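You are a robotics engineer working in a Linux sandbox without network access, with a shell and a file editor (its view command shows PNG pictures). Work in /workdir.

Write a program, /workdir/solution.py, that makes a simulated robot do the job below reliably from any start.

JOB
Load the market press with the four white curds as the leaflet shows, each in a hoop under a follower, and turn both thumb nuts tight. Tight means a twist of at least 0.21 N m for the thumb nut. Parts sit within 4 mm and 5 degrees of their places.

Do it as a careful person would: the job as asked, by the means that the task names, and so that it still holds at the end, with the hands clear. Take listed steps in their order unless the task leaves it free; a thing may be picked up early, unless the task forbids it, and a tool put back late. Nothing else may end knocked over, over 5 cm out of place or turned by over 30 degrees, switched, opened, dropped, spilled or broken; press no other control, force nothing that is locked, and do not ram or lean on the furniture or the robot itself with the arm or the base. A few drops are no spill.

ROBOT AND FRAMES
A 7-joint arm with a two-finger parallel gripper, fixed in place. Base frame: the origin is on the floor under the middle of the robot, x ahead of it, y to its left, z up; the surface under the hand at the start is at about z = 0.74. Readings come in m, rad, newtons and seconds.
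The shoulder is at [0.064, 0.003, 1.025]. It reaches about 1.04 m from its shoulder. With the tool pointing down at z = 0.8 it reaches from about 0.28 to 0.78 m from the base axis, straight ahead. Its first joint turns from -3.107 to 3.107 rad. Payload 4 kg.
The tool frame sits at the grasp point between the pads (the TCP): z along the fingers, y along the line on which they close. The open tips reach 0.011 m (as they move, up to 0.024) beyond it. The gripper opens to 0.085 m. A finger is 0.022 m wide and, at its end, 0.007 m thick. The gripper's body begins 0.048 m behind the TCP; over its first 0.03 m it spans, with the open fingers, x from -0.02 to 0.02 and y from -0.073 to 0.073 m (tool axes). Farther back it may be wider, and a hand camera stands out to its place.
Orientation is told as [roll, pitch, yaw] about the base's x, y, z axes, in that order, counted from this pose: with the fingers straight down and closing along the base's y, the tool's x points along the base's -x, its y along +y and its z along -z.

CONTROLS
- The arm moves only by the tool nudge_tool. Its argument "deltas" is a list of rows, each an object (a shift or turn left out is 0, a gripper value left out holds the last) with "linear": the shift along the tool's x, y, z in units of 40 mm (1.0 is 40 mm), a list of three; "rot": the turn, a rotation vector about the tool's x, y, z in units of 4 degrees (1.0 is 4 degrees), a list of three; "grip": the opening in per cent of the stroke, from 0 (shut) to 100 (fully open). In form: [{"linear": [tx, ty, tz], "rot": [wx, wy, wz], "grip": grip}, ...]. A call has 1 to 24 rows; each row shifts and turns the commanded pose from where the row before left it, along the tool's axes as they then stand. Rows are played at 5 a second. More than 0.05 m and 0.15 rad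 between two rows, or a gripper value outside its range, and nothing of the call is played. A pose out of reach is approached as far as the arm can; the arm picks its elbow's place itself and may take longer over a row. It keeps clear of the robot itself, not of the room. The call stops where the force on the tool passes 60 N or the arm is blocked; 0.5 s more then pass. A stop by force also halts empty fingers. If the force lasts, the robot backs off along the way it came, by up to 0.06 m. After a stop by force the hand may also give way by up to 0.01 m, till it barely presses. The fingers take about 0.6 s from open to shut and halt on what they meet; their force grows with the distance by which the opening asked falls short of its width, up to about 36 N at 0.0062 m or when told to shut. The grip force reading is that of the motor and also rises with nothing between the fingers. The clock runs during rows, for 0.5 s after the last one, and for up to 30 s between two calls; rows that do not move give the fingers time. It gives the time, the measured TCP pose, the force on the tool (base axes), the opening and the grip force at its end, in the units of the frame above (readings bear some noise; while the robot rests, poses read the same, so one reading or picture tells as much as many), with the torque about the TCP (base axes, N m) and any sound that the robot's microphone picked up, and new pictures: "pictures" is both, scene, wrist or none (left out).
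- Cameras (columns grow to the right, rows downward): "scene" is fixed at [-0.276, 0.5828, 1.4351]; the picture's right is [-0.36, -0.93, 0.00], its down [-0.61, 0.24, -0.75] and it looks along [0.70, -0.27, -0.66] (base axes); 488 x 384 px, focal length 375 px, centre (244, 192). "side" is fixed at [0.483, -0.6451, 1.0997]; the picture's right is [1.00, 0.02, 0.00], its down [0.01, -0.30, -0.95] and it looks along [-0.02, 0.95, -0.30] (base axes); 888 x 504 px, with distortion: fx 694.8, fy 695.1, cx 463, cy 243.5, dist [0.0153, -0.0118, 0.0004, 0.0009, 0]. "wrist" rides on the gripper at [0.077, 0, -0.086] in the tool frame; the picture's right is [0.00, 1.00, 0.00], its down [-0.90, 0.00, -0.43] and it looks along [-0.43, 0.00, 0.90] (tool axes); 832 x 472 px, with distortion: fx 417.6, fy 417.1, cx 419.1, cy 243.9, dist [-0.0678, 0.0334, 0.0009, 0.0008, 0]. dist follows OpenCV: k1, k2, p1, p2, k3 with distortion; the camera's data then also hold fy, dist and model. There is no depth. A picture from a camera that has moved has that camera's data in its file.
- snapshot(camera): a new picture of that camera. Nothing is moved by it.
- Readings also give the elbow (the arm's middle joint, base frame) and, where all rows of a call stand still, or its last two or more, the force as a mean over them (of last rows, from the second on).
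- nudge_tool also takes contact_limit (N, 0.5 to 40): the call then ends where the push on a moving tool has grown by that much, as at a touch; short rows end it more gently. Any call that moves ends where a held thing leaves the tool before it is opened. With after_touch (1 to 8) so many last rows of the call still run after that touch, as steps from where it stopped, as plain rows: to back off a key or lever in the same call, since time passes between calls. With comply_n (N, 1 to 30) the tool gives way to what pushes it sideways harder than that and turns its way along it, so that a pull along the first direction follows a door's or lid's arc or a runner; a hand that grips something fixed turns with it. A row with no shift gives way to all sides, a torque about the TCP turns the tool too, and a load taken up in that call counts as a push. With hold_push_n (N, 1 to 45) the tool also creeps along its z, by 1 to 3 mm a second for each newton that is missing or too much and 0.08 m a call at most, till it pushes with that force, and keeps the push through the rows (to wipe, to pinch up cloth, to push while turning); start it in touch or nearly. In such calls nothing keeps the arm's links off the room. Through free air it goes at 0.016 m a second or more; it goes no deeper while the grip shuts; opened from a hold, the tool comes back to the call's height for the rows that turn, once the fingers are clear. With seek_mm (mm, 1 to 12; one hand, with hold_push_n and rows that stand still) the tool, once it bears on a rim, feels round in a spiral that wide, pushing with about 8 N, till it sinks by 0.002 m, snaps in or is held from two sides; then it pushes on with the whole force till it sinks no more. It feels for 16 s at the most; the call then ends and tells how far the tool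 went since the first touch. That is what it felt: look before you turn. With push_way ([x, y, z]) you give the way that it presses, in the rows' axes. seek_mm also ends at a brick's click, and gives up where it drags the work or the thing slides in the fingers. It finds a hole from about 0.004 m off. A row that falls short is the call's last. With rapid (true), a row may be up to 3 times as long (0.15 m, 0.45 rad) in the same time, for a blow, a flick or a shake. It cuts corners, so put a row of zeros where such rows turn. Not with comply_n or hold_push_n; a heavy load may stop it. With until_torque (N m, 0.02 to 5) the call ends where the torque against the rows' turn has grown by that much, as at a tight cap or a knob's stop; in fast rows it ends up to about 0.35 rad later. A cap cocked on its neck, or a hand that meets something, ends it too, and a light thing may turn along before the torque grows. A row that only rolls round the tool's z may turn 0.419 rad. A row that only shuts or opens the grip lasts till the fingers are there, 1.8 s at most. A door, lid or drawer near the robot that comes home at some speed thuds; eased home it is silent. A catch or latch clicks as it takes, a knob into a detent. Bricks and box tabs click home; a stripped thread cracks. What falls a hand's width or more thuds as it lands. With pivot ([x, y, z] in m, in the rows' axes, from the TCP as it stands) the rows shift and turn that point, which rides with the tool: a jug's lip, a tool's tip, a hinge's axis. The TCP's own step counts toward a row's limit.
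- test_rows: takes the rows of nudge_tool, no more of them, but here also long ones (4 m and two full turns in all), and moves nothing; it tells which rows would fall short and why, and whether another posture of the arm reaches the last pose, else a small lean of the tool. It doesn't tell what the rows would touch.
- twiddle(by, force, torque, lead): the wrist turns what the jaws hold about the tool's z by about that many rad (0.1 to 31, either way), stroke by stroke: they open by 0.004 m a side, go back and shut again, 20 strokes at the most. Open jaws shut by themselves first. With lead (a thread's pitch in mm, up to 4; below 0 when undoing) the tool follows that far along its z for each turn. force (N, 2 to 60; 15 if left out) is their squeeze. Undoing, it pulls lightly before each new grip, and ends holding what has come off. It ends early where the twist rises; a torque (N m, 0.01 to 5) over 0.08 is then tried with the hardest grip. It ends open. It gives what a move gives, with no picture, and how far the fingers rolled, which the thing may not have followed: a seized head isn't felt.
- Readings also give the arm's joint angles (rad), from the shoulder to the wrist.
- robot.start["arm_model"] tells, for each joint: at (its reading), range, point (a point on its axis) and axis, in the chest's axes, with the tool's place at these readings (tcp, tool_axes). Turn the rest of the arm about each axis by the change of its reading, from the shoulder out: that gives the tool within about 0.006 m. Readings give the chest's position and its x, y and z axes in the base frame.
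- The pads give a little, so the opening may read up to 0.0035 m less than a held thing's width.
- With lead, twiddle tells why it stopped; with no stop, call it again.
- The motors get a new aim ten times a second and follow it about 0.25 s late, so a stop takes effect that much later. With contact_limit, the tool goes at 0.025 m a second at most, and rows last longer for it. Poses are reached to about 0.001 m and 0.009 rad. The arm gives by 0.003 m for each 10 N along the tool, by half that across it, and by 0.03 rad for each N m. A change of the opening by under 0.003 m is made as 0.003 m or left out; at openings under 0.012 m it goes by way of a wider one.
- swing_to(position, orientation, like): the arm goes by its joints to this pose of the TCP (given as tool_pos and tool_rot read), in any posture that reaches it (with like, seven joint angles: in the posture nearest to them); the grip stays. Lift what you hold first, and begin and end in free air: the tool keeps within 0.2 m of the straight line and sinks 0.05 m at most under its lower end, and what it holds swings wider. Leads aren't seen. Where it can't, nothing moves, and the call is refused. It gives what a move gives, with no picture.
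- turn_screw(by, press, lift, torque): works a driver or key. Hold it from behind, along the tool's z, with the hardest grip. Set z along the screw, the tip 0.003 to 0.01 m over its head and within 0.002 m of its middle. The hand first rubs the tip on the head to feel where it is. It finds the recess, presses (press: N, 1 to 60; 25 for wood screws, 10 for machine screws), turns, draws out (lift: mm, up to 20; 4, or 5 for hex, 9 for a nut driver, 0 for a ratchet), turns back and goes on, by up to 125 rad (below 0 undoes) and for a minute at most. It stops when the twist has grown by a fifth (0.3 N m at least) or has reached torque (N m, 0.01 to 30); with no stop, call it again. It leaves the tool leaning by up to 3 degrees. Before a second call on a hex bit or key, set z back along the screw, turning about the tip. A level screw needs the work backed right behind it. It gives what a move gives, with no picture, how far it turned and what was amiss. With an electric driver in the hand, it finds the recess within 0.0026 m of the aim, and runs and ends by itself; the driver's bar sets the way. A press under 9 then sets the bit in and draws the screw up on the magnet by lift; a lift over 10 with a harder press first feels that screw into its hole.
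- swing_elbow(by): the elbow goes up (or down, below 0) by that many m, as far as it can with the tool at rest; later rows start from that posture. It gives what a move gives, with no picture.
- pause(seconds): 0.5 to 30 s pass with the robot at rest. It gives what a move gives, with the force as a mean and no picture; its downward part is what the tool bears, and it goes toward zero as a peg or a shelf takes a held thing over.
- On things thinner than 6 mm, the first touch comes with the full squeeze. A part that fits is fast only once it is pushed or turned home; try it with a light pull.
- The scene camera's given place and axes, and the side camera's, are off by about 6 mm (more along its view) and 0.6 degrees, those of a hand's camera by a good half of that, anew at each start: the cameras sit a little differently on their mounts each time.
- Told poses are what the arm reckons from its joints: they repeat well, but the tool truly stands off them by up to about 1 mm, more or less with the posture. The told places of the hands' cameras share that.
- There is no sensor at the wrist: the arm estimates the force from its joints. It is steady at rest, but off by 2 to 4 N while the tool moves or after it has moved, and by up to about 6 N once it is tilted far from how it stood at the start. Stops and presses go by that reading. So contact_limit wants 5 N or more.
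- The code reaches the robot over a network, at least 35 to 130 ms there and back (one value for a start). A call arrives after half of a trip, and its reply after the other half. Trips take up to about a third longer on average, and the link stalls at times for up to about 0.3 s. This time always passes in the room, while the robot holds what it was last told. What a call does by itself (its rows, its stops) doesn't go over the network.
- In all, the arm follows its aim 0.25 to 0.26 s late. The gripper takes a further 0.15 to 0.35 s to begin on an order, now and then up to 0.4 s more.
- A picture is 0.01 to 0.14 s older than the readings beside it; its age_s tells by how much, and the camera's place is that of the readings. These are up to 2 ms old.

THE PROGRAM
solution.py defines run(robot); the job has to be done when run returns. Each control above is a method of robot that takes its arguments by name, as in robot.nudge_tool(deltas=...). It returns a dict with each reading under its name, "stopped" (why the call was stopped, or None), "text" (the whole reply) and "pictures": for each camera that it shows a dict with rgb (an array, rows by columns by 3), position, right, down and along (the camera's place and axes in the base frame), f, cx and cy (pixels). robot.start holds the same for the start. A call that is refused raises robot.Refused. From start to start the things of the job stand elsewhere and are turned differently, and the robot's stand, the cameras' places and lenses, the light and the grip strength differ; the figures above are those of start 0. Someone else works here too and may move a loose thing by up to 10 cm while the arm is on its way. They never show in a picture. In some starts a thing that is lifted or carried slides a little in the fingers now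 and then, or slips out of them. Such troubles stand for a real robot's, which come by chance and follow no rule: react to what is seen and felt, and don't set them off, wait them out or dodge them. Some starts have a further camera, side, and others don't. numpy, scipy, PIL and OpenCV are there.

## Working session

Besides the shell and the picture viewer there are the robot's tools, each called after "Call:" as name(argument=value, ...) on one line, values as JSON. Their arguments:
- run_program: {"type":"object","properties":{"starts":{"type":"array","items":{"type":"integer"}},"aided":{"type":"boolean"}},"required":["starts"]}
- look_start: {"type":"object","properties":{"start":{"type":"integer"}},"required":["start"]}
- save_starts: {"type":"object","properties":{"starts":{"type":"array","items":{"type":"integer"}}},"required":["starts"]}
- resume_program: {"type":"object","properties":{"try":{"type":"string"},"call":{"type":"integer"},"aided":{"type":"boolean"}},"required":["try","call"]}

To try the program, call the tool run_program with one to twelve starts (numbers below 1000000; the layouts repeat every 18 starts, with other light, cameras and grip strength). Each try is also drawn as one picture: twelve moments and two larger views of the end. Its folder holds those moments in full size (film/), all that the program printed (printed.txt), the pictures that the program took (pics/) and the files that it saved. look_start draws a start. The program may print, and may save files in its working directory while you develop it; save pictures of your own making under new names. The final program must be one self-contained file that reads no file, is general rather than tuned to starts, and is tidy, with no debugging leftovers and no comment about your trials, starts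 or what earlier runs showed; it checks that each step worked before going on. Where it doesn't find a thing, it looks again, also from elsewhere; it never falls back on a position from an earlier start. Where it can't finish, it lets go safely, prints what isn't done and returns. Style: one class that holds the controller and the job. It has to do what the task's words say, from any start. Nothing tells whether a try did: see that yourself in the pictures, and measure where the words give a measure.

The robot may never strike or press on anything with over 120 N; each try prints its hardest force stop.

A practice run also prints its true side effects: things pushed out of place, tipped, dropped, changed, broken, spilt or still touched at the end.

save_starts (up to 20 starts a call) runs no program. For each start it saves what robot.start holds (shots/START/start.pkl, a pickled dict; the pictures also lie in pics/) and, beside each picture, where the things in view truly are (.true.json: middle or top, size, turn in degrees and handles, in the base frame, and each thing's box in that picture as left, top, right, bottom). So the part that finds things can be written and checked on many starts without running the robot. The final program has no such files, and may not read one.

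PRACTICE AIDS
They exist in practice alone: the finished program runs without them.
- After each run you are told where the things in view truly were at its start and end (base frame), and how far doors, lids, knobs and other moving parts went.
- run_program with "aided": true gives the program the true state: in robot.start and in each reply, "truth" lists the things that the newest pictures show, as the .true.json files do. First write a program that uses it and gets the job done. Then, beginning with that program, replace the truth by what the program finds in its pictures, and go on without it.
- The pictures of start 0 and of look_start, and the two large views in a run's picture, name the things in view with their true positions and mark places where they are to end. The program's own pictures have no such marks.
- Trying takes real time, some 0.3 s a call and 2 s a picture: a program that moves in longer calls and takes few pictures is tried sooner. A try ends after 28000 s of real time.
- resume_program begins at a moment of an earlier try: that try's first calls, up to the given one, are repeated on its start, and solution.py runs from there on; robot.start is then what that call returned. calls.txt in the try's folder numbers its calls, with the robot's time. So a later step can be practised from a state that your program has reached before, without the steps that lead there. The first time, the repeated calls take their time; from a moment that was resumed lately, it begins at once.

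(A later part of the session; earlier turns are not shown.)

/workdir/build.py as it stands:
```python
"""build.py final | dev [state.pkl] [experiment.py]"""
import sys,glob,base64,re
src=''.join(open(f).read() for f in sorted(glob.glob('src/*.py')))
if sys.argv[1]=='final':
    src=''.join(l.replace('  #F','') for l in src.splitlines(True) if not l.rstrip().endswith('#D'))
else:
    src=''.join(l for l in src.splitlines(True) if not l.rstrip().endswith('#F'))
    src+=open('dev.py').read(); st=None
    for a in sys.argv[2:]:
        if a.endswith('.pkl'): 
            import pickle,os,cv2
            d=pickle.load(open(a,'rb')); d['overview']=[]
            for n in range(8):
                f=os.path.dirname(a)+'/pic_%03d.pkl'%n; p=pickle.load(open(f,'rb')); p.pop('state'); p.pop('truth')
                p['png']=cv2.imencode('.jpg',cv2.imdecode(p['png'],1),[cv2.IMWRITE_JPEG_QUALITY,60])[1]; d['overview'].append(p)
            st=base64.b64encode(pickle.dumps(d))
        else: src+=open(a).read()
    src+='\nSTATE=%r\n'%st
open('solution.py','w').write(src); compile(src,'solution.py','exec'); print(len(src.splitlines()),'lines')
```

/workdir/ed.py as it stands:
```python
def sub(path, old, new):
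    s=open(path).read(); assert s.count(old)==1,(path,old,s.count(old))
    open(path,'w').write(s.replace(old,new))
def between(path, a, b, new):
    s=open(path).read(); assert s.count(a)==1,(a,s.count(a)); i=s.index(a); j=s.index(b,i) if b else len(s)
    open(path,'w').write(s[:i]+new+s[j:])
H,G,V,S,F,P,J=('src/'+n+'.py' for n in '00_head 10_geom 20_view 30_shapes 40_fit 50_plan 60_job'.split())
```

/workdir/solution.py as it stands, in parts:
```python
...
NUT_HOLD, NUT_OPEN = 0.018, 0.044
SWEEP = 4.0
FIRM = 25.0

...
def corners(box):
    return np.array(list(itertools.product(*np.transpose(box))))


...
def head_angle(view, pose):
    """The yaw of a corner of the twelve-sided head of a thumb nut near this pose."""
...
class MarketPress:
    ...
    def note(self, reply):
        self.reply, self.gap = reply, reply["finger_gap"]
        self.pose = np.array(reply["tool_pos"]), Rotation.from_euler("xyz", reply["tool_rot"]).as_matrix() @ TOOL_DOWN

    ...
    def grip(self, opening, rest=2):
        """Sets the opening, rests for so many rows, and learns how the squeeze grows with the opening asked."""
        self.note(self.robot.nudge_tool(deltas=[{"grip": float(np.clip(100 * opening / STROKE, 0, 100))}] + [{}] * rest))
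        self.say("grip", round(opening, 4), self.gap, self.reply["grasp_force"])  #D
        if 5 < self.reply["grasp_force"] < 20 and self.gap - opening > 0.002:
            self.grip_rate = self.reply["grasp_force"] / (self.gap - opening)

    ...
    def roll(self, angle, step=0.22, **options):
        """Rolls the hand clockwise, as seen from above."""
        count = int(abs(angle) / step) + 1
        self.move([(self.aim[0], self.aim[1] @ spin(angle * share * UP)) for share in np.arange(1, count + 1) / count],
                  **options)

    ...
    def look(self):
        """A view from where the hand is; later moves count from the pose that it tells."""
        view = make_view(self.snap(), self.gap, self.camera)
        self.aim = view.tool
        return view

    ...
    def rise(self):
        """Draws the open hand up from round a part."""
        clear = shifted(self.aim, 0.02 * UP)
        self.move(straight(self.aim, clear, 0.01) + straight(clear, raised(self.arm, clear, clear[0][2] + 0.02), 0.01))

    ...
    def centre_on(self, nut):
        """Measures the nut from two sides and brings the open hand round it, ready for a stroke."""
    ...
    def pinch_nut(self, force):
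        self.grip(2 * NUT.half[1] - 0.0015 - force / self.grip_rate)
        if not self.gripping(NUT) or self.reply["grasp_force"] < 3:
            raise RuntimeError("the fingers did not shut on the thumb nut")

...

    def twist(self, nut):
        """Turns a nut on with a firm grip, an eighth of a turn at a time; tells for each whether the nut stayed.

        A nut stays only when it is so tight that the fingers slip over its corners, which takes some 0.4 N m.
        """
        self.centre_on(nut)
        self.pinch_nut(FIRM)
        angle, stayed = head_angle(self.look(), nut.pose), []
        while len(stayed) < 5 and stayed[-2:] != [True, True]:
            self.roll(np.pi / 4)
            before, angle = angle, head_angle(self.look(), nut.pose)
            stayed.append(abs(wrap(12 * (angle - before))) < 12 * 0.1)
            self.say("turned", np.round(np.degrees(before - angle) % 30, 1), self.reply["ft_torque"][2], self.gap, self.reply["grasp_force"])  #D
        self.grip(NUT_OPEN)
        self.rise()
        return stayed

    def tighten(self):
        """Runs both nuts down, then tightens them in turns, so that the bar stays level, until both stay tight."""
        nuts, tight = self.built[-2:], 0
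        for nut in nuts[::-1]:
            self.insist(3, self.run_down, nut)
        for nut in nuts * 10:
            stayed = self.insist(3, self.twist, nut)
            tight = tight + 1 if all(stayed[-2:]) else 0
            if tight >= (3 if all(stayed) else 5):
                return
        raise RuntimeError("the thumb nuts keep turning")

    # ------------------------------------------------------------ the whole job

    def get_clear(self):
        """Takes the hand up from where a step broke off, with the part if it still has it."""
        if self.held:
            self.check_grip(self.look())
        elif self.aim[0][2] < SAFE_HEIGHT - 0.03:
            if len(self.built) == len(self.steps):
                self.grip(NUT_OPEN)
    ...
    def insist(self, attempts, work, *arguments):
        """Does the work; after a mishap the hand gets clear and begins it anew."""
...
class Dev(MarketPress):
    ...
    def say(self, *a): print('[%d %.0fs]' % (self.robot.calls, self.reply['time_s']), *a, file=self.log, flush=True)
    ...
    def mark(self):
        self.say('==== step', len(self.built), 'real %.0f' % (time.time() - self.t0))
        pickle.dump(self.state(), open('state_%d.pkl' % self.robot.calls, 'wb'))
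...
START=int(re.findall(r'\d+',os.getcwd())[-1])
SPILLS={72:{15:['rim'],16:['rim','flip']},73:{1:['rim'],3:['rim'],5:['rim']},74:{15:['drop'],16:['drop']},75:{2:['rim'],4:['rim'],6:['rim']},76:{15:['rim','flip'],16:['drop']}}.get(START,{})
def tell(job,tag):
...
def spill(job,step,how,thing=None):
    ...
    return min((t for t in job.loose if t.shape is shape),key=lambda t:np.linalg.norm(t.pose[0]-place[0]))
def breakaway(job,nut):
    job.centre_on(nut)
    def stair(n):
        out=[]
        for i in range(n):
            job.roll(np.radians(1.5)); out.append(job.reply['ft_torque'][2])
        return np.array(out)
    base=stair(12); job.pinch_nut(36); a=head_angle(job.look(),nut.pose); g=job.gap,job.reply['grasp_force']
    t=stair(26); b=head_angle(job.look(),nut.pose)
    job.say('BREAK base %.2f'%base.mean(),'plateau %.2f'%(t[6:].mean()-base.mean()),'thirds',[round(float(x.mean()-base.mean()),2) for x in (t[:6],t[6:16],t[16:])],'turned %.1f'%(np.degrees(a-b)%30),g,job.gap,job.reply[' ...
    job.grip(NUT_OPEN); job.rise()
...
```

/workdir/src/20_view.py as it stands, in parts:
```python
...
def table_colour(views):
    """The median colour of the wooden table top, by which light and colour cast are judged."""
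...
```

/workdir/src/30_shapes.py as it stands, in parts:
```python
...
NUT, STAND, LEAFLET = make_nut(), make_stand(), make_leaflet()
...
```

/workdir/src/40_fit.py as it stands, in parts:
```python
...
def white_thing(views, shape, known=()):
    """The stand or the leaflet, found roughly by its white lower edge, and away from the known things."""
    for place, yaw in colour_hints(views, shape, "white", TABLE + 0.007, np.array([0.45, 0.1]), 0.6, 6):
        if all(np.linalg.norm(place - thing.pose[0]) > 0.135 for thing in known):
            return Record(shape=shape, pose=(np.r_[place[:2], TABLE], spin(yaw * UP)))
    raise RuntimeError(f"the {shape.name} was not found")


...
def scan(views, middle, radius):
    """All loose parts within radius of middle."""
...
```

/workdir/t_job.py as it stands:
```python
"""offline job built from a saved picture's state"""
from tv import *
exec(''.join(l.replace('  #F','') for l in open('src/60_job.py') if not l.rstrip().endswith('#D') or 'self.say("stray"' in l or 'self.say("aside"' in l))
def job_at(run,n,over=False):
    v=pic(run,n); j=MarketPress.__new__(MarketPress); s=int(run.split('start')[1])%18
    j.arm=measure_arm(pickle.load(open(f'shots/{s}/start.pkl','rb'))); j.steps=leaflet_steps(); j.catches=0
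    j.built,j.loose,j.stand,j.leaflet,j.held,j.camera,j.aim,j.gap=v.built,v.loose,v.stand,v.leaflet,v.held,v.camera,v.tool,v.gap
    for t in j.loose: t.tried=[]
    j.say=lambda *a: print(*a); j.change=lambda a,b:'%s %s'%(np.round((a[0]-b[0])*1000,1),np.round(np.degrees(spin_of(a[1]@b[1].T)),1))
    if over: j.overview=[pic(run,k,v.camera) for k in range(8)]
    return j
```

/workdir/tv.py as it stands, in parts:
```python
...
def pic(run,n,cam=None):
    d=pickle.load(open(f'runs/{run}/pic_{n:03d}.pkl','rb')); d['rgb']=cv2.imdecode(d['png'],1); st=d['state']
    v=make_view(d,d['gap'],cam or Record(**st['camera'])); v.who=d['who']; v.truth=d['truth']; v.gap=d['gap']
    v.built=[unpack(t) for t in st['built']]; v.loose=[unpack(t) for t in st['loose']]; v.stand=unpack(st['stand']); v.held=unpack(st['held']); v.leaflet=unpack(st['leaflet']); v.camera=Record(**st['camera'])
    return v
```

```bash
cd /workdir; tail -150 runs/027_start62/calls.txt | cut -c1-200 | head -30; grep -h "BREAK" runs/027_start*/log.txt | sed 's/.*BREAK//' | cut -c1-420; grep -A1 -h BREAK runs/027_start62/log.txt | cut -c1-300
```

```text
1157 1597.9 s snapshot
1158 1601.3 s nudge_tool
1159 1602.4 s pause
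1160 1602.5 s snapshot
1161 1603.4 s nudge_tool
1162 1604.5 s pause
1163 1604.6 s snapshot
1164 1605.5 s nudge_tool
1165 1606.6 s pause
1166 1606.7 s snapshot
1167 1608.5 s nudge_tool
1168 1609.5 s pause
1169 1609.6 s snapshot
1170 1611.2 s nudge_tool
1171 1612.3 s pause
1172 1612.4 s snapshot
1173 1612.5 s snapshot
1174 1613.9 s nudge_tool
1175 1615.0 s pause
1176 1615.1 s snapshot
1177 1615.2 s snapshot
1178 1616.7 s nudge_tool
1179 1617.7 s pause
1180 1617.8 s snapshot
1181 1618.0 s snapshot
1182 1619.3 s nudge_tool
1183 1620.4 s pause
1184 1620.5 s snapshot
1185 1620.7 s snapshot
1186 1622.3 s nudge_tool
 base -0.09 plateau 0.30 thirds [0.11, 0.3, 0.31] turned 1.0 (0.0296, 21.5) 0.0301 21.8 [ 0.09  0.02  0.03  0.04  0.   -0.04 -0.13 -0.13  0.15  0.27  0.3   0.33  0.35  0.37  0.34  0.23  0.22  0.29  0.31  0.34  0.28  0.2   0.17  0.1   0.14  0.14]
 base -0.05 plateau 0.21 thirds [0.29, 0.15, 0.27] turned 1.8 (0.0296, 21.2) 0.0291 20.6 [ 0.28  0.21  0.24  0.27  0.22  0.25  0.31  0.2   0.14  0.08  0.12  0.09  0.    0.01  0.01 -0.01 -0.11 -0.07 -0.03  0.18  0.36  0.38  0.39  0.31  0.35  0.42]
 base -0.09 plateau 0.19 thirds [0.11, 0.16, 0.23] turned 5.8 (0.0284, 24.1) 0.0288 24.0 [ 0.   -0.02 -0.09  0.06  0.08  0.08  0.08  0.17  0.05 -0.01  0.18  0.19 -0.09  0.    0.06  0.09  0.06  0.03  0.02  0.2   0.28  0.12  0.18  0.28  0.05  0.15]
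 base -0.09 plateau 0.30 thirds [0.08, 0.34, 0.27] turned 29.3 (0.0288, 24.1) 0.0295 24.4 [-0.13 -0.05 -0.09 -0.07  0.09  0.23  0.44  0.28  0.38  0.25  0.18  0.17  0.18  0.22  0.16  0.25  0.26  0.15  0.26  0.37  0.11  0.12  0.21  0.12  0.16  0.03]
 base -0.03 plateau 0.10 thirds [0.11, 0.15, 0.05] turned 29.3 (0.0289, 20.8) 0.03 20.5 [ 0.1   0.12  0.26  0.04 -0.02  0.02  0.29  0.06  0.11  0.29  0.07  0.05  0.01  0.05  0.22  0.03  0.    0.08  0.13 -0.05 -0.11 -0.09  0.09  0.05  0.08  0.01]
 base 0.04 plateau 0.17 thirds [0.07, 0.12, 0.21] turned 0.4 (0.03, 20.5) 0.03 21.1 [ 0.22  0.15  0.11  0.05  0.05  0.05  0.06  0.02  0.04 -0.1  -0.05  0.08  0.29  0.45  0.4   0.41  0.42  0.27  0.3   0.23  0.27  0.23  0.18  0.19  0.18  0.23]
 base 0.08 plateau 0.22 thirds [0.07, 0.05, 0.4] turned 29.1 (0.0299, 30.8) 0.0299 31.6 [ 0.3   0.14  0.25 -0.04  0.16  0.06  0.11  0.06  0.07 -0.12 -0.19 -0.06  0.07  0.21  0.52  0.63  0.6   0.59  0.57  0.46  0.49  0.45  0.48  0.39  0.48  0.26]
 base 0.10 plateau 0.14 thirds [0.08, -0.05, 0.33] turned 29.6 (0.0299, 31.8) 0.0297 31.1 [ 0.31  0.12  0.18  0.12  0.24  0.12  0.08 -0.02 -0.09  0.13  0.16 -0.06  0.06 -0.11  0.03  0.32  0.25  0.56  0.5   0.48  0.47  0.49  0.45  0.29  0.37  0.46]
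 base -0.01 plateau 0.20 thirds [-0.06, 0.05, 0.36] turned 12.7 (0.0296, 41.2) 0.0292 38.8 [ 0.14 -0.13 -0.11 -0.11 -0.05 -0.16 -0.17 -0.23  0.06 -0.01  0.19  0.03  0.14  0.07  0.14  0.14  0.17  0.14  0.06  0.21  0.46  0.58  0.64  0.4   0.38  0.48]
 base 0.01 plateau 0.16 thirds [0.11, 0.26, 0.07] turned 15.4 (0.0292, 40.4) 0.0292 40.7 [ 0.08  0.13  0.15  0.17  0.1   0.08  0.27  0.04  0.04  0.16  0.35  0.42  0.25  0.32  0.42  0.37  0.37  0.22  0.06  0.1   0.14  0.04  0.08 -0.05  0.07 -0.23]
 base 0.03 plateau 0.20 thirds [0.21, -0.05, 0.45] turned 1.2 (0.03, 40.1) 0.0293 37.7 [ 0.3   0.18  0.28  0.24  0.25  0.2   0.07  0.06  0.11  0.07  0.01 -0.04 -0.09 -0.16 -0.13 -0.09  0.21  0.33  0.53  0.58  0.62  0.6   0.59  0.51  0.34  0.49]
 base -0.05 plateau 0.20 thirds [0.5, 0.26, 0.14] turned 29.9 (0.0293, 39.2) 0.0285 35.9 [ 0.51  0.56  0.49  0.44  0.39  0.31  0.31  0.31  0.23  0.29  0.28  0.23  0.21  0.12  0.05  0.07  0.05 -0.2  -0.43 -0.22 -0.19 -0.06  0.19  0.51  0.68  0.57]
 base 0.23 plateau 0.10 thirds [0.28, 0.07, 0.12] turned 0.6 (0.0297, 32.0) 0.0283 32.0 [ 0.62  0.55  0.57  0.44  0.43  0.45  0.43  0.24  0.46  0.43  0.38  0.2   0.26  0.25  0.2   0.18  0.24  0.19  0.19 -0.03 -0.13  0.24  0.59  0.74  0.83  0.62]
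 base 0.18 plateau 0.23 thirds [0.5, 0.33, 0.13] turned 0.7 (0.028, 31.9) 0.0287 32.1 [0.53 0.61 0.82 0.86 0.75 0.51 0.57 0.59 0.65 0.51 0.35 0.57 0.46 0.41 0.48 0.44 0.41 0.42 0.37 0.34 0.26 0.31 0.21 0.25 0.24 0.21]
 base 0.03 plateau 0.17 thirds [0.02, 0.19, 0.15] turned 27.6 (0.0293, 30.9) 0.0279 33.9 [ 0.1  -0.11  0.1   0.05  0.11  0.07  0.07  0.16  0.16  0.35  0.29  0.28  0.22  0.16  0.23  0.3   0.16  0.36  0.18  0.08  0.22  0.25  0.09  0.03  0.36  0.1 ]
 base -0.01 plateau 0.17 thirds [0.11, 0.06, 0.28] turned 18.1 (0.0299, 33.3) 0.0279 34.0 [ 0.22  0.11  0.07  0.12  0.08  0.04 -0.14  0.03 -0.07 -0.14 -0.18  0.01  0.26  0.25  0.2   0.35  0.05  0.21  0.17  0.27  0.34  0.21  0.35  0.5   0.44  0.22]
[1242 1712s] BREAK base -0.01 plateau 0.20 thirds [-0.06, 0.05, 0.36] turned 12.7 (0.0296, 41.2) 0.0292 38.8 [ 0.14 -0.13 -0.11 -0.11 -0.05 -0.16 -0.17 -0.23  0.06 -0.01  0.19  0.03  0.14  0.07  0.14  0.14  0.17  0.14  0.06  0.21  0.46  0.58  0.64  0.4   0.38  0.48]
[1243 1714s] grip 0.044 0.0444 0.0
--
[1299 1763s] BREAK base 0.01 plateau 0.16 thirds [0.11, 0.26, 0.07] turned 15.4 (0.0292, 40.4) 0.0292 40.7 [ 0.08  0.13  0.15  0.17  0.1   0.08  0.27  0.04  0.04  0.16  0.35  0.42  0.25  0.32  0.42  0.37  0.37  0.22  0.06  0.1   0.14  0.04  0.08 -0.05  0.07 -0.23]
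[1300 1765s] grip 0.044 0.0444 0.1
```

```bash
cd /workdir; cat > td2.py <<'E'
import re,sys,numpy as np
def parse(l):
    out={}
    for name,x,y,z,t in re.findall(r'(\w+) (-?[\d.]+),(-?[\d.]+),(\d+)/(\d+)',l):
        x,y,z=float(x),float(y),int(z); out[name[:2]+('U' if z>840 else 'L')+('' if name[:2] in('pl','ba') else '+' if x>0 else '-')]=(x-(0 if name[:2] in('pl','ba') else np.sign(x)*42),y,z,int(t))
    return out
keys='plL cuL- hoL- foL- cuL+ hoL+ foL+ plU cuU- hoU- foU- cuU+ hoU+ foU+ baU'.split()
for run in sys.argv[1:]:
    print(run); print(' '*16+''.join(k.ljust(13) for k in keys)); n=0
    for l in open(f'runs/{run}/log.txt'):
        if 'TRUE' in l and 'failed' not in l:
            p=parse(l); tag=l.split()[3]; n+=1
            if tag!='step' or n%3==0: print((l.split()[1]+tag).ljust(16)+''.join(('%.0f,%.0f,%02d/%d'%(p[k][0]+0,p[k][1]+0,p[k][2]%100,p[k][3]) if k in p else '-').ljust(13) for k in keys))
E
python3 td2.py 027_start62 027_start78 027_start35 027_start59
```

```text
027_start62
                plL          cuL-         hoL-         foL-         cuL+         hoL+         foL+         plU          cuU-         hoU-         foU-         cuU+         hoU+         foU+         baU          
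1156s]built     1,1,59/0     0,1,88/0     0,1,90/0     0,1,22/0     -0,1,88/0    0,0,90/0     0,0,22/0     -1,1,47/0    -0,1,76/0    0,1,78/0     1,1,10/0     0,3,76/0     -0,1,78/0    -1,1,10/0    1,-1,35/0    
1291s]down      0,1,59/0     0,1,88/0     -0,1,90/0    -0,1,22/0    -1,1,88/0    -0,1,90/0    -0,1,22/0    -1,1,47/0    -0,1,76/0    -0,1,78/0    0,2,10/0     -0,4,76/0    -1,1,78/0    -0,2,10/0    0,0,35/0     
1444s]down      1,1,59/0     1,0,88/0     0,1,90/0     0,1,22/0     0,0,88/0     0,0,90/0     -0,-1,22/0   0,0,47/0     0,1,76/0     0,1,78/0     1,1,10/0     0,3,76/0     -0,1,78/0    0,2,10/0     1,0,35/0     
1467s]step      1,1,59/0     1,0,88/0     0,1,90/0     0,1,22/0     0,0,88/0     0,0,90/0     -0,-1,22/0   0,0,47/0     -0,-0,75/0   1,0,77/0     2,1,09/0     -0,2,76/0    -0,1,78/0    -0,1,10/0    2,-1,34/0    
1494s]step      1,1,59/0     1,0,88/0     0,1,90/0     0,-1,22/0    0,0,88/0     0,0,90/0     0,0,22/0     0,0,47/0     0,-1,75/0    0,-1,77/0    1,0,09/0     -1,1,76/0    -1,0,78/0    -0,1,10/0    2,-1,34/0    
1503s]step      1,1,59/0     1,0,88/0     1,0,90/0     1,0,22/0     0,0,88/0     0,0,90/0     0,0,22/0     0,0,47/0     0,-1,75/0    1,0,77/0     1,0,09/0     -1,1,76/0    -0,1,78/0    -1,0,09/0    2,-1,34/0    
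1532s]step      1,1,59/0     1,0,88/0     1,0,90/0     0,-1,22/0    0,0,88/0     0,0,90/0     0,0,22/0     0,0,47/0     0,-1,75/0    0,-1,77/0    1,0,09/0     -2,1,76/0    -1,0,78/0    -1,0,09/0    2,-1,34/0    
1559s]step      0,1,59/0     0,1,88/0     -0,1,90/0    -0,-0,22/0   -0,1,88/0    -0,1,90/0    -1,0,22/0    -1,1,47/0    -0,-0,75/0   0,1,77/0     1,1,09/0     -3,2,76/0    -1,1,78/0    -2,1,09/0    1,-1,34/0    
1588s]step      0,0,59/0     2,-1,88/0    0,-1,90/0    0,-1,22/0    -1,0,88/0    -1,0,90/0    -2,-1,22/0   0,0,47/0     1,0,75/0     0,-1,77/0    -1,1,09/0    -5,4,76/0    -5,4,83/2    -5,3,09/0    0,1,34/0     
1618s]step      0,0,59/0     2,0,88/0     -0,1,90/0    -0,-1,22/0   -2,-1,88/0   -1,-1,90/1   -1,-1,22/0   -1,-1,47/0   1,-1,75/0    -0,-1,78/1   -1,0,09/0    -10,5,75/0   -8,3,84/0    -7,3,09/0    1,-1,34/0    
1624s]tight     0,0,59/0     2,0,88/0     0,0,90/0     -0,-1,22/0   -2,-1,88/0   -1,-1,90/1   -1,-1,22/0   -1,-1,47/0   1,-1,75/0    -1,0,78/1    -2,1,09/0    -10,6,76/0   -9,6,85/2    -8,3,09/0    1,1,34/0     
1665s]wait40    1,1,59/0     2,1,88/0     1,1,90/0     1,1,22/1     -3,0,88/1    -1,1,91/2    -1,2,22/1    -1,2,47/1    2,1,75/1     0,1,77/0     -0,2,09/0    -10,7,76/1   -10,6,86/3   -8,5,10/0    2,1,34/0     
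1716s]break     -1,1,59/0    2,1,88/0     1,1,90/0     1,1,22/0     -3,0,88/0    -2,1,91/3    -2,2,22/0    -1,2,47/0    2,0,75/0     0,1,78/1     -2,2,09/1    -11,8,76/0   -10,6,85/2   -9,6,09/0    1,1,34/0     
1767s]break     0,0,59/0     2,0,88/0     0,0,90/0     -0,1,21/0    -3,0,88/0    -3,1,93/3    -3,3,22/0    -2,1,47/0    1,-1,75/0    -1,0,78/1    -1,1,09/1    -12,6,76/0   -11,5,84/1   -10,4,09/0   0,0,34/0     
1808s]wait40    0,1,59/0     2,1,88/0     0,2,90/0     -1,2,22/0    -3,-1,88/0   -2,1,93/4    -4,3,22/0    -2,2,47/0    1,1,75/0     -0,3,78/2    -1,4,09/0    -13,8,76/0   -12,6,84/1   -10,5,09/0   1,1,34/0     
027_start78
                plL          cuL-         hoL-         foL-         cuL+         hoL+         foL+         plU          cuU-         hoU-         foU-         cuU+         hoU+         foU+         baU          
1089s]built     0,0,59/0     1,-2,88/0    0,-0,90/0    1,-1,22/0    -1,1,88/0    -0,0,90/0    -1,1,22/0    1,1,47/0     1,1,76/0     1,1,78/0     1,1,10/0     3,0,76/0     1,0,78/0     1,0,10/0     -1,1,35/0    
1219s]down      0,0,59/0     1,-2,88/0    0,-0,90/0    1,-1,22/0    -1,1,88/0    -0,0,90/0    -1,1,22/0    1,1,47/0     1,1,76/0     1,1,78/0     1,1,10/0     3,0,76/0     1,0,78/0     2,1,10/0     -1,1,35/0    
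1352s]down      0,0,59/0     1,-2,88/0    0,-0,90/0    1,-1,22/0    -1,1,88/0    -0,0,90/0    -1,1,22/0    1,1,47/0     1,1,76/0     1,1,78/0     1,1,10/0     3,0,76/0     1,0,78/0     2,1,10/0     -1,1,35/0    
1374s]step      0,0,59/0     1,-2,88/0    0,-0,90/0    1,-1,22/0    -1,1,88/0    -0,0,90/0    -1,1,22/0    1,1,47/0     1,1,76/0     1,1,78/0     1,1,10/0     3,0,76/0     1,0,78/0     1,0,10/0     -1,1,35/0    
1403s]step      0,0,59/0     1,-2,88/0    0,-0,90/0    1,-1,22/0    -1,1,88/0    -0,0,90/0    -1,-1,22/0   1,1,47/0     0,-0,76/0    2,0,78/0     1,-1,10/0    3,0,76/0     1,0,78/0     1,0,10/0     -1,-1,35/0   
1412s]step      0,0,59/0     1,-2,88/0    0,-0,90/0    1,-1,22/0    -1,1,88/0    -0,0,90/0    -1,-1,22/0   0,0,47/0     0,-0,76/0    2,0,78/0     1,-1,10/0    4,-0,76/0    1,0,77/0     2,-0,09/0    0,-1,34/0    
1439s]step      0,0,59/0     1,-2,88/0    0,-0,90/0    0,-2,22/0    -1,1,88/0    -0,0,90/0    -1,-1,22/0   0,0,47/0     0,-0,76/0    2,0,78/0     1,-1,09/0    4,-0,75/0    1,0,77/0     2,-0,09/0    0,-1,34/0    
1448s]step      0,0,59/0     1,-2,88/0    0,-0,90/0    0,-2,22/0    -1,1,88/0    -0,0,90/0    -2,0,22/0    0,0,47/0     0,-0,76/0    2,0,78/0     1,-1,09/0    4,-0,75/0    1,0,78/0     2,-0,09/0    0,-1,34/0    
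1478s]step      0,0,59/0     0,-3,88/0    0,-2,90/0    -0,-2,22/0   -2,0,88/0    -1,-1,90/0   -2,-1,22/0   1,-1,47/0    1,-1,76/0    1,-1,78/0    2,-1,09/0    3,-1,75/0    1,-0,77/0    1,-1,09/0    -0,-2,34/0   
1506s]step      0,0,59/0     0,-3,88/0    0,-2,90/0    -1,-2,22/0   -2,0,88/0    -1,-1,90/0   -2,-1,22/0   1,-1,47/0    1,-1,76/0    1,-1,78/0    2,-1,09/0    3,-1,75/0    1,-1,77/0    1,-1,09/0    -0,-2,34/0   
1537s]tight     0,0,59/0     0,-2,88/0    -0,-1,90/1   -1,-0,22/0   -2,1,88/0    -2,0,91/2    -3,-0,22/0   0,0,47/0     2,0,76/0     2,0,78/0     2,-1,09/0    4,-0,75/0    1,0,78/1     2,-0,09/0    0,-1,34/0    
1578s]wait40    0,0,59/0     0,-2,88/0    -0,-1,90/1   -1,-0,22/0   -2,1,88/0    -2,0,91/2    -3,-0,22/0   0,0,47/0     2,0,76/0     2,0,78/0     2,-1,09/0    4,-0,75/0    1,0,78/1     2,-0,09/0    0,-1,34/0    
1626s]break     0,0,59/0     0,-2,88/0    -0,-1,91/3   -3,-0,22/0   -2,1,88/0    -2,0,91/2    -3,-0,22/0   0,0,47/0     2,0,76/0     1,-1,78/0    2,-1,09/0    4,-0,75/0    2,-0,78/1    2,-0,09/0    0,-1,34/0    
1677s]break     0,0,59/0     -0,-2,88/0   -1,-0,93/4   -4,0,22/0    -2,1,88/0    -2,0,91/3    -4,-1,22/0   0,0,47/0     2,0,76/0     2,0,78/0     2,-1,09/0    4,-0,75/0    2,-0,78/3    3,-1,09/0    0,-1,34/0    
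1718s]wait40    0,0,59/0     -0,-2,88/0   -1,-0,93/4   -4,0,22/0    -2,1,88/0    -2,0,91/3    -4,-1,22/0   0,0,47/0     2,0,76/0     2,0,78/0     2,-1,09/0    4,-0,75/0    2,-0,78/3    3,-1,09/0    0,-1,34/0    
027_start35
                plL          cuL-         hoL-         foL-         cuL+         hoL+         foL+         plU          cuU-         hoU-         foU-         cuU+         hoU+         foU+         baU          
1106s]built     1,-1,59/0    0,0,88/0     0,-0,90/0    1,-0,22/0    0,-0,88/0    0,-2,90/0    0,-2,22/0    0,0,47/0     0,-0,76/0    0,-0,78/0    1,-0,10/0    1,2,76/0     0,0,78/0     0,2,10/0     -1,0,35/0    
1230s]down      1,-1,59/0    0,0,88/0     0,-0,90/0    1,-0,22/0    0,-0,88/0    0,-2,90/0    0,-2,22/0    0,0,47/0     0,-0,76/0    0,-0,78/0    1,-0,10/0    1,2,76/0     0,0,78/0     0,2,10/0     -1,0,35/0    
1346s]down      1,-1,59/0    0,0,88/0     0,-0,90/0    1,-0,22/0    0,-0,88/0    0,-2,90/0    0,-2,22/0    0,0,47/0     0,-0,76/0    0,-0,78/0    1,-0,10/0    1,2,76/0     0,0,78/0     0,2,10/0     -1,0,35/0    
1376s]step      1,-1,59/0    0,-0,88/0    0,-0,90/0    0,-0,22/0    0,-0,88/0    0,-2,90/0    0,-2,22/0    0,0,47/0     0,-0,76/0    0,-0,78/0    1,-0,10/0    1,2,76/0     0,0,78/0     0,2,10/0     -1,0,35/0    
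1406s]step      1,-1,59/0    0,-0,88/0    0,-0,90/0    0,-0,22/0    0,-0,88/0    0,-2,90/0    0,-2,22/0    0,0,47/0     0,-0,76/0    0,-0,78/0    1,-0,10/0    1,2,76/0     0,0,78/0     0,2,10/0     -1,0,35/0    
1414s]step      1,-1,59/0    0,-0,88/0    0,-0,90/0    0,-0,22/0    0,-0,88/0    0,-2,90/0    0,-2,22/0    0,0,47/0     0,-0,76/0    0,-0,78/0    1,-0,10/0    1,2,76/0     0,0,78/0     0,2,10/0     -1,0,35/0    
1443s]step      1,-1,59/0    0,-0,88/0    0,-0,90/0    0,-0,22/0    0,-0,88/0    0,-2,90/0    0,-2,22/0    0,0,47/0     0,-0,76/0    0,-0,78/0    1,-0,10/0    1,2,76/0     0,0,78/0     0,0,10/0     -1,0,35/0    
1452s]step      1,-1,59/0    0,-0,88/0    0,-0,90/0    1,-1,22/0    0,-0,88/0    0,-2,90/0    0,-2,22/0    0,-1,47/0    0,-2,76/0    0,-2,78/0    1,-1,10/0    1,2,76/0     0,0,78/0     0,0,10/0     -1,-1,35/0   
1482s]step      1,-1,59/0    0,-0,88/0    0,-0,90/0    1,-1,22/0    0,-0,88/0    0,-2,90/0    0,-2,22/0    0,-1,47/0    0,-2,76/0    0,-2,78/0    1,-1,10/0    1,2,76/0     0,0,78/0     0,0,10/0     -1,-1,35/0   
1508s]step      1,-1,59/0    0,-0,88/0    0,-2,90/0    1,-1,22/0    0,-0,88/0    0,-2,90/0    0,-2,22/0    0,-1,47/0    0,-2,76/0    0,-2,78/0    1,-2,10/0    1,2,76/0     0,0,78/0     0,0,10/0     -1,-2,35/0   
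1535s]step      1,-1,59/0    0,-0,88/0    0,-2,90/0    1,-1,22/0    0,-0,88/0    0,-2,90/0    0,-2,22/0    0,-1,47/0    0,-2,76/0    0,-2,78/0    1,-1,09/0    1,2,76/0     0,0,78/0     0,0,10/0     0,-2,34/0    
1562s]step      1,-1,59/0    0,-0,88/0    0,-2,90/0    1,-1,22/0    0,-0,88/0    0,-2,90/0    0,-2,22/0    0,-1,47/0    0,-2,76/0    0,-2,78/0    1,-2,09/0    1,2,76/0     0,0,78/0     0,0,09/0     -1,-2,34/0   
1588s]step      1,-1,59/0    0,-0,88/0    0,-2,90/0    1,-1,22/0    0,-0,88/0    0,-2,90/0    0,-2,22/0    0,-1,47/0    0,-2,76/0    0,-2,78/0    1,-2,09/0    1,2,76/0     0,0,78/0     0,0,09/0     -1,-2,34/0   
1592s]tight     1,-1,59/0    0,-0,88/0    0,-2,90/0    1,-1,22/0    0,-0,88/0    0,-2,90/0    0,-2,22/0    0,-1,47/0    0,-2,76/0    0,-2,78/0    1,-2,09/0    1,2,76/0     0,0,78/0     0,0,10/0     -1,-2,34/0   
1633s]wait40    1,-1,59/0    0,-0,88/0    0,-2,90/0    1,-1,22/0    0,-0,88/0    0,-2,90/0    0,-2,22/0    0,-1,47/0    0,-2,76/0    0,-2,78/0    1,-2,09/0    1,2,76/0     0,0,78/0     0,0,10/0     -1,-2,34/0   
1681s]break     1,-1,59/0    0,-0,88/0    0,-0,90/0    1,-1,22/0    0,-0,88/0    0,-2,90/0    0,-2,22/0    0,-1,47/0    0,-2,76/0    0,-2,78/0    1,-2,09/0    1,2,76/0     0,0,78/0     0,0,10/0     -1,-1,34/0   
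1731s]break     1,-1,59/0    0,-0,88/0    0,-0,90/0    0,-2,22/0    0,-0,88/0    0,-2,90/0    0,-2,22/0    0,-1,47/0    0,-2,76/0    0,-2,78/0    1,-2,09/0    1,2,76/0     0,0,78/0     0,0,10/0     -1,-2,34/0   
1772s]wait40    1,-1,59/0    0,-0,88/0    0,-0,90/0    0,-2,22/0    0,-0,88/0    0,-2,90/0    0,-2,22/0    0,-1,47/0    0,-2,76/0    0,-2,78/0    1,-2,09/0    1,2,76/0     0,0,78/0     0,0,10/0     -1,-2,34/0   
027_start59
                plL          cuL-         hoL-         foL-         cuL+         hoL+         foL+         plU          cuU-         hoU-         foU-         cuU+         hoU+         foU+         baU          
1098s]built     1,1,59/0     1,4,88/0     1,2,90/0     2,1,22/0     -2,1,88/0    -0,1,90/0    -1,1,22/0    1,1,47/0     -1,0,76/0    -0,1,78/0    -1,0,10/0    -0,1,76/0    -0,1,78/0    -0,1,10/0    0,0,35/0     
1238s]down      1,1,59/0     1,4,88/0     1,2,90/0     2,1,22/0     -1,1,88/0    0,1,90/0     -1,1,22/0    1,1,47/0     -1,0,76/0    -0,1,78/0    -1,0,10/0    1,2,76/0     -0,1,78/0    -0,1,10/0    1,-1,35/0    
1373s]down      1,1,59/0     1,4,88/0     1,2,90/0     2,1,22/0     -1,1,88/0    0,1,90/0     -1,1,22/0    1,1,47/0     -1,0,76/0    -0,1,78/0    -1,0,10/0    1,2,76/0     -0,1,78/0    1,2,10/0     1,1,35/0     
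1396s]step      1,1,59/0     1,4,88/0     1,2,90/0     2,1,22/0     -1,1,88/0    0,1,90/0     -1,1,22/0    1,1,47/0     -1,0,76/0    -0,1,78/0    -1,0,10/0    1,2,76/0     -0,1,78/0    -0,1,10/0    1,1,35/0     
1428s]step      1,1,59/0     1,4,88/0     1,2,90/0     2,1,22/0     -1,1,88/0    0,1,90/0     -1,1,22/0    1,1,47/0     -1,0,76/0    -0,1,78/0    -1,0,09/0    1,2,76/0     -0,1,78/0    -0,1,09/0    1,1,34/0     
1436s]step      1,1,59/0     1,4,88/0     1,2,90/0     2,1,22/0     -1,1,88/0    0,1,90/0     -1,1,22/0    1,1,47/0     -1,0,76/0    -0,1,78/0    -0,1,09/0    1,2,76/0     -0,1,78/0    1,2,09/0     1,1,34/0     
1483s]step      1,1,59/0     1,4,88/0     1,2,90/0     2,1,22/0     -1,1,88/0    0,1,90/0     -1,1,22/0    1,1,47/0     -1,0,76/0    -0,1,78/0    -0,1,10/0    1,2,76/0     -0,1,78/0    1,2,09/0     1,1,34/0     
1510s]step      1,1,59/0     1,4,88/0     1,2,90/0     2,1,22/0     -1,1,88/0    0,1,90/0     -1,1,22/0    1,1,47/0     -1,0,76/0    -0,1,78/0    -1,0,10/0    1,2,76/0     -0,1,78/0    1,2,10/0     1,1,35/0     
1514s]tight     1,1,59/0     1,4,88/0     1,2,90/0     2,1,22/0     -1,1,88/0    0,1,90/0     -1,1,22/0    1,1,47/0     -1,0,76/0    -0,1,78/0    -1,0,10/0    1,2,76/0     -0,1,78/0    1,2,10/0     1,1,35/0     
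1555s]wait40    1,1,59/0     1,4,88/0     1,2,90/0     2,1,22/0     -1,1,88/0    0,1,90/0     -1,1,22/0    1,1,47/0     -1,0,76/0    -0,1,78/0    -1,0,10/0    1,2,76/0     -0,1,78/0    1,2,10/0     1,1,35/0     
1604s]break     1,1,59/0     1,4,88/0     1,2,90/0     2,1,22/0     -1,1,88/0    0,1,90/0     -1,1,22/0    1,1,47/0     -1,0,76/0    -0,1,78/0    -0,1,10/0    1,2,76/0     -0,1,78/0    1,2,10/0     1,1,35/0     
1653s]break     1,1,59/0     1,4,88/0     1,2,90/0     2,1,22/0     -1,1,88/0    0,1,90/0     -1,1,22/0    1,1,47/0     -1,0,76/0    -0,1,78/0    -0,1,10/0    1,2,76/0     -0,1,78/0    1,2,10/0     1,1,35/0     
1694s]wait40    1,1,59/0     1,4,88/0     1,2,90/0     2,1,22/0     -1,1,88/0    0,1,90/0     -1,1,22/0    1,1,47/0     -1,0,76/0    -0,1,78/0    -0,1,10/0    1,2,76/0     -0,1,78/0    1,2,10/0     1,1,35/0     
```

```bash
cd /workdir; cat > tg2.py <<'E'
import glob,re,sys
for f in sorted(sum((glob.glob(f'runs/{r}_start*/log.txt') for r in sys.argv[1:]),[])):
    L=open(f).read().splitlines(); out=[]; last=None
    for i,l in enumerate(L):
        m=re.match(r'\[\d+ (\d+)s\] nut \[\s*([-\d.]+)\s+([-\d.]+)\s+([-\d.]+)',l)
        if m: last=m
        m=re.match(r'\[\d+ (\d+)s\] turned ([\d.]+) (\S+) (\S+) (\S+)',l)
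        if m:
            if last: out.append('|'); last=None
            a=float(m.group(2)); out.append('%s%d'%('F' if abs(a-15)<2.6 else 's' if min(a,30-a)<5 else 'p',round(100*float(m.group(3)))))
    if out: print(f.split('/')[1][:3]+'_'+f.split('start')[1][:2],' '.join(out))
E
python3 tg2.py 023 026 027
```

```text
023_22 | F-10 F-10 F-12 F-18 F-13 | F3 F1 p-4 F-4 p-10 | F-15 F-33 s-15 s-12 | s-13 s-11 | p10 s14 s14 | s-38 s-29
023_24 | F4 F13 p-3 F12 s14 | F10 F-12 F0 s16 s30 | s4 F18 s24 s34 | s18 s16
023_28 | F-3 F6 F2 p19 F25 | p10 F-1 F14 p27 s26 | s21 F28 s14 s10 | s23 s18 | s11 s-13
023_31 | F8 p23 s39 s28 | p8 p35 s41 s18 | s32 s25
023_35 | F-9 F7 F6 F-9 F5 | p2 p19 s17 s15 | F-15 p-13 p4 F12 s4 | F2 F-1 s-10 s-14 | F19 s-24 s3 | s-8 s-13
023_36 | F75 s29 p40 p12 p18 | p47 F13 F19 s7 s15 | s29 s23 | s12 s-6
023_37 | F15 s2 F8 s21 s-1 | s26 s6 | F-1 F-9 s-10 s-16 | F4 s35 s11 | F-10 p48 s24 s42
023_38 | F-2 F-3 F-8 p-6 s-16 | F-12 F5 s-9 p2 p-7 | p-21 s-4 s2 | s7 p5 p-8 p-32 s6 | s-7 s-3 | s-18 s8 | s13 s5
023_43 | F-4 F-8 F0 F1 p22 | s2 F3 p4 s15 s-3 | p33 s-6 | s-10 p-6 s-28 s-25 | s11 s-9
023_52 | F26 p0 s5 s8 | p7 p24 p-7 p12 s-19 | s-4 p29 s11 s10 | F11 F3 p-7 s-20 s-3 | s-12 s7
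026_33 | F-2 F-16 p-14 s7 s0 | p-14 s10 | p-4 F-25 s-11 s9 | s3 s-15
026_35 | F-16 F1 F11 F-7 F-2 | F-8 s10 s3 | F-1 F3 F19 s-6 s1 | F13 F23 s-9 s-23 | p-6 s16 s11 | s-14 s-18
026_56 | F-10 F1 F0 s14 s12 | s-37 s-21 | s11 s31
026_57 | F3 F20 s47 s34 | s1 s-1 | F4 s14 s16 | s-3 p-11 s5 s-1 | s-17 s6
026_59 | F3 F8 F-10 F14 F10 | p-5 F-3 F19 s9 p4 | F31 p-6 s8 s5 | s0 s15 | p3 p4 F21 s17 s-1 | s3 s13
026_62 | F-2 F-3 F-8 F14 p0 | s2 F-5 F2 s2 p-4 | F-11 F-6 s9 s6 | s17 s19 | s6 p21 s24 s10 | s18 s21
026_63 | p0 F9 p38 s39 | F1 F17 s19 p-2 s15 | p38 s47 s57 | s12 s17 | s54 s50
026_66 | F6 F13 p-5 s5 F15 | p2 p11 s-7 s-6 | p19 s32 s28 | F12 s-5 p32 | s32 s30
026_71 | F-1 F21 s31 s21 | s6 s13 | F7 F19 s22 s17 | s23 s16
027_35 | F-2 F-2 s-9 F-7 F-7 | p-5 F2 F-9 F-1 F12 | F3 F-1 F-12 F-10 F-5 | F-17 F-1 s15 s-3 | F-11 s-8 s-8 | F9 s-6 p4 | F-13 s-4 s-34 | s7 s6
027_38 | p-3 F-2 s-5 s4 | p-1 F-16 s-29 s-35 | s-8 s1
027_54 | s19 s31 | s-7 s-9 | s14 s27
027_59 | F10 F27 s16 s25 | F8 s1 F11 F-1 F15 | s27 s37 | s6 s20 | s27 s30
027_62 | p-8 F1 F1 F14 F-14 | F7 F-5 F5 s-9 p2 | s15 s-2 | p-19 s1 s-10 | F-9 s-8 s-10 | p0 p-7 s-23 s-6
027_76 | F-5 F-3 F-10 s-33 s6 | s32 s5 | s-8 s-16
027_77 | p-4 s4 p41 p14 s22 | p34 s38 s10 | F23 F15 s21 s20 | s38 p14 s8 p15 s-3 | s30 s30 | s3 s-1 | s26 s29
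027_78 | F10 F0 F-4 F-8 F3 | F-3 F-9 F0 F6 p2 | F9 s10 p-4 F1 F-4 | F-4 p-16 s-20 s-3 | s19 s15 | s2 s4
```

```bash
cd /workdir; cp -r src src_027; python3 - <<'E'
from ed import *
between(J,'    def twist(self, nut):','    # ------------------------------------------------------------ the whole job','''    def twist(self, nut):
        """Turns a nut on by about a quarter of a turn at most; tells whether it stays at the end, and how far it went.

        The grip limits the twist. The nut stays only when it is so tight that the fingers slip over its corners.
        """
        self.centre_on(nut)
        self.say("open", self.built.index(nut) - 15, np.round(np.degrees(head_angle(self.look(), nut.pose)), 1))  #D
        self.pinch_nut(FIRM)
        angle, went, stays = head_angle(self.look(), nut.pose), [], False
        self.say("pinched", np.round(np.degrees(angle), 1), self.reply["ft_torque"][2], self.gap, self.reply["grasp_force"])  #D
        while not stays and len(went) < 14 and (sum(went) < 1.5 or went[-1] < 0.2):
            self.roll(np.pi / 12)
            before, angle = angle, head_angle(self.look(), nut.pose)
            went.append(wrap(12 * (before - angle) - np.pi / 2) / 12 + np.pi / 24)
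            stays = len(went) > 2 and sum(went[-3:]) < 0.1
            self.say("turned", np.round(np.degrees(went[-1]), 1), self.reply["ft_torque"][2], self.gap, self.reply["grasp_force"])  #D
        self.grip(NUT_OPEN)
        self.say("released", np.round(np.degrees(angle), 1), np.round(np.degrees(head_angle(self.look(), nut.pose)), 1))  #D
        self.rise()
        return stays, sum(went)

    def tighten(self):
        """Runs both nuts down, then tightens them in turns, so that the bar stays level, until both stay tight."""
        nuts, other_stays = self.built[-2:], False
        for nut in nuts[::-1]:
            self.insist(3, self.run_down, nut)
        for nut in nuts * 15:
            stays, went = self.insist(3, self.twist, nut)
            if stays and other_stays and went < 0.35:
                return
            other_stays = stays
        raise RuntimeError("the thumb nuts keep turning")

''')
sub(J,'self.built.index(nut) - 15','int(nut is self.built[-1])')
sub(H,'FIRM = 25.0','FIRM = 19.0')
s=open('e_27.py').read()
s=s[:s.index('def breakaway')].replace("SPILLS={72:{15:['rim'],16:['rim','flip']},73:{1:['rim'],3:['rim'],5:['rim']},74:{15:['drop'],16:['drop']},75:{2:['rim'],4:['rim'],6:['rim']},76:{15:['rim','flip'],16:['drop']}}","SPILLS={73:{5:['rim']},74:{15:['drop']},75:{6:['rim']}}")
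s+='''
def stair(job,nut,tag,n,step,every):
    out=[]; a=head_angle(job.look(),nut.pose) if every else 0
    for i in range(n):
        job.roll(np.radians(step)); row=[job.reply['ft_torque'][2],job.gap,job.reply['grasp_force'],None]
        if every and i%every==every-1:
            b=head_angle(job.look(),nut.pose); mid=step*every/2
            row[3]=round((np.degrees(a-b)-mid+15)%30-15+mid,1); a=b
        out.append(row)
    job.say('STAIR',tag,int(nut is job.built[-1]),step,json.dumps(out))
def study(job,nut,tag,force,n,step,every):
    job.centre_on(nut)
    if step<0: job.roll(3.6)
    stair(job,nut,'base',8,np.sign(step)*1.5,0)
    job.say('open',np.round(np.degrees(head_angle(job.look(),nut.pose)),1))
    job.pinch_nut(force); stair(job,nut,tag,n,step,every)
    job.grip(NUT_OPEN); job.rise(); tell(job,tag)
def EXPERIMENT(job):
    job.insist(3,job.survey)
    for k,step in enumerate(job.steps):
        job.mark(); thing=None
        for how in SPILLS.get(k,[]):
            try: thing=spill(job,step,how,thing)
            except Exception:
                job.say('SPILL FAILED',traceback.format_exc()); job.insist(3,job.withdraw); job.taken=False; break
        job.insist(10,job.build,step)
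    job.mark(); tell(job,'built')
    down,twist=job.run_down,job.twist
    def run_down(nut): down(nut); tell(job,'down')
    def twist_(nut): r=twist(nut); tell(job,'step'); return r
    job.run_down,job.twist=run_down,twist_
    job.tighten(); job.mark(); tell(job,'tight')
    job.note(job.robot.pause(seconds=25)); tell(job,'wait')
    A,B=job.built[-2:]
    if START%2: A,B=B,A
    study(job,A,'same',FIRM,18,3,3); study(job,B,'same',FIRM,18,3,3)
    if SPILLS: return job.get_clear()
    if START%3:
        study(job,A,'undo',36,24,-7.5,2); study(job,B,'other',FIRM,18,3,3); study(job,A,'redo',FIRM,27,7.5,2)
    else:
        study(job,A,'hard',36,30,3,3); study(job,B,'hard',36,30,3,3); study(job,B,'undo',36,24,-7.5,2)
    job.get_clear()
'''
open('e_28.py','w').write(s.replace('import re','import re, json'))
E
python3 build.py dev e_28.py && python3 -m py_compile solution.py; python3 - <<'E'
import numpy as np
wrap=lambda a:(a+np.pi)%(2*np.pi)-np.pi
for d in (-7,0,5,15,22,-30,15-30): print(d,np.degrees(wrap(12*np.radians(d)-np.pi/2)/12+np.pi/24))
E
cat t_scan.py | head -30
```

```text
1806 lines
-7 -7.000000000000002
0 0.0
5 4.999999999999997
15 14.999999999999998
22 22.0
-30 0.0
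-15 14.999999999999998
from t_fit import *
def report(things,T,middle=None,radius=9,quiet=False):
    left=list(things)
    for t in T:
        if t['name'] not in SH or t['name']=='press stand': continue
        c=np.array(t['centre'])-(0.003*UP if t['name']=='drain plank' else 0)
        if middle is not None and np.linalg.norm((c-middle)[:2])>radius-0.01: continue
        m=[x for x in left if np.linalg.norm(x.pose[0]-c)<0.02]
        if not m: print('   MISSED',t['name'],c); continue
        x=m[0]; left=[y for y in left if y is not x]; tl=np.degrees(tilt_of(x.pose[1])); e=(x.pose[0]-c)*1000
        bad=x.shape is not SH[t['name']] or np.linalg.norm(e)>3 or abs(tl-t['tilt'])>5 or x.score<0.65
        if bad or not quiet: print('   %-16s'%t['name'],'' if x.shape is SH[t['name']] else 'AS '+x.shape.name,e,'tilt %.0f/%d'%(tl,t['tilt']),'%.2f'%x.score)
    for x in left:
        if middle is None or np.linalg.norm((x.pose[0]-middle)[:2])<radius-0.012: print('   extra',x.shape.name,x.pose[0]*1000,'%.0f %.2f'%(np.degrees(tilt_of(x.pose[1])),x.score))
if __name__=='__main__':
  for run in ['005_start3','005_start8','005_start12','005_start16']:
    V=views_of(run); T=pickle.load(open(f'runs/{run}/truth.pkl','rb'))
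    t0=time.time(); things=scan(V[:8],np.array([0.4,0.1,0]),0.75); print(run,'%.1fs'%(time.time()-t0))
    report(things,T,quiet=True)
```

```bash
cd /workdir; cat > t_72b.py <<'E'
from t_job import *
for run in ('027_start72','027_start76','023_start22'):
    j=job_at(run,13,over=True)
    j.camera.table=table_colour(j.overview[:4]); V=[pic(run,k,j.camera) for k in range(8)]
    st=white_thing(V[:4],STAND); lf=white_thing(V,LEAFLET,[st]); print(j.camera.table,st.pose[0],lf.pose[0])
    print([(t.shape.name,round(t.score,2)) for t in scan(V,st.pose[0],0.7)])
E
python3 t_72b.py; free -m
```

```text
[211.82 165.03 127.68] [0.43 0.25 0.74] [0.65 0.41 0.74]
[('plank', np.float64(0.96)), ('bar', np.float64(0.95)), ('hoop', np.float64(0.94)), ('plank', np.float64(0.92)), ('hoop', np.float64(0.91)), ('hoop', np.float64(0.89)), ('curd', np.float64(0.88)), ('hoop', np.float64(0.87)), ('follower', np.float64(0.87)), ('follower', np.float64(0.82)), ('curd', np.float64(0.82)), ('curd', np.float64(0.81)), ('follower', np.float64(0.78)), ('follower', np.float64(0.77)), ('curd', np.float64(0.73)), ('follower', np.float32(0.69))]
[182.63 141.6   94.46] [0.42 0.44 0.74] [0.58 0.64 0.74]
[('hoop', np.float64(1.03)), ('curd', np.float64(1.01)), ('hoop', np.float64(1.01)), ('thumb nut', np.float64(0.98)), ('hoop', np.float64(0.98)), ('bar', np.float64(0.98)), ('curd', np.float64(0.96)), ('thumb nut', np.float64(0.96)), ('hoop', np.float64(0.92)), ('curd', np.float64(0.91)), ('curd', np.float64(0.86)), ('follower', np.float64(0.85)), ('plank', np.float64(0.84)), ('follower', np.float64(0.81)), ('follower', np.float64(0.81)), ('follower', np.float64(0.8)), ('plank', np.float64(0.75))]
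[154.55 118.07  79.57] [0.42 0.45 0.74] [0.58 0.64 0.74]
[('hoop', np.float64(1.02)), ('hoop', np.float64(1.0)), ('curd', np.float64(1.0)), ('curd', np.float64(0.99)), ('thumb nut', np.float64(0.98)), ('bar', np.float64(0.97)), ('hoop', np.float64(0.94)), ('thumb nut', np.float64(0.94)), ('curd', np.float64(0.92)), ('hoop', np.float64(0.92)), ('curd', np.float64(0.85)), ('follower', np.float64(0.83)), ('follower', np.float64(0.82)), ('follower', np.float64(0.8)), ('follower', np.float64(0.78)), ('plank', np.float64(0.77)), ('plank', np.float64(0.71)), ('follower', np.float64(0.62))]
               total        used        free      shared  buff/cache   available
Mem:            3984         377        3438          13         453        3607
Swap:              0           0           0
```

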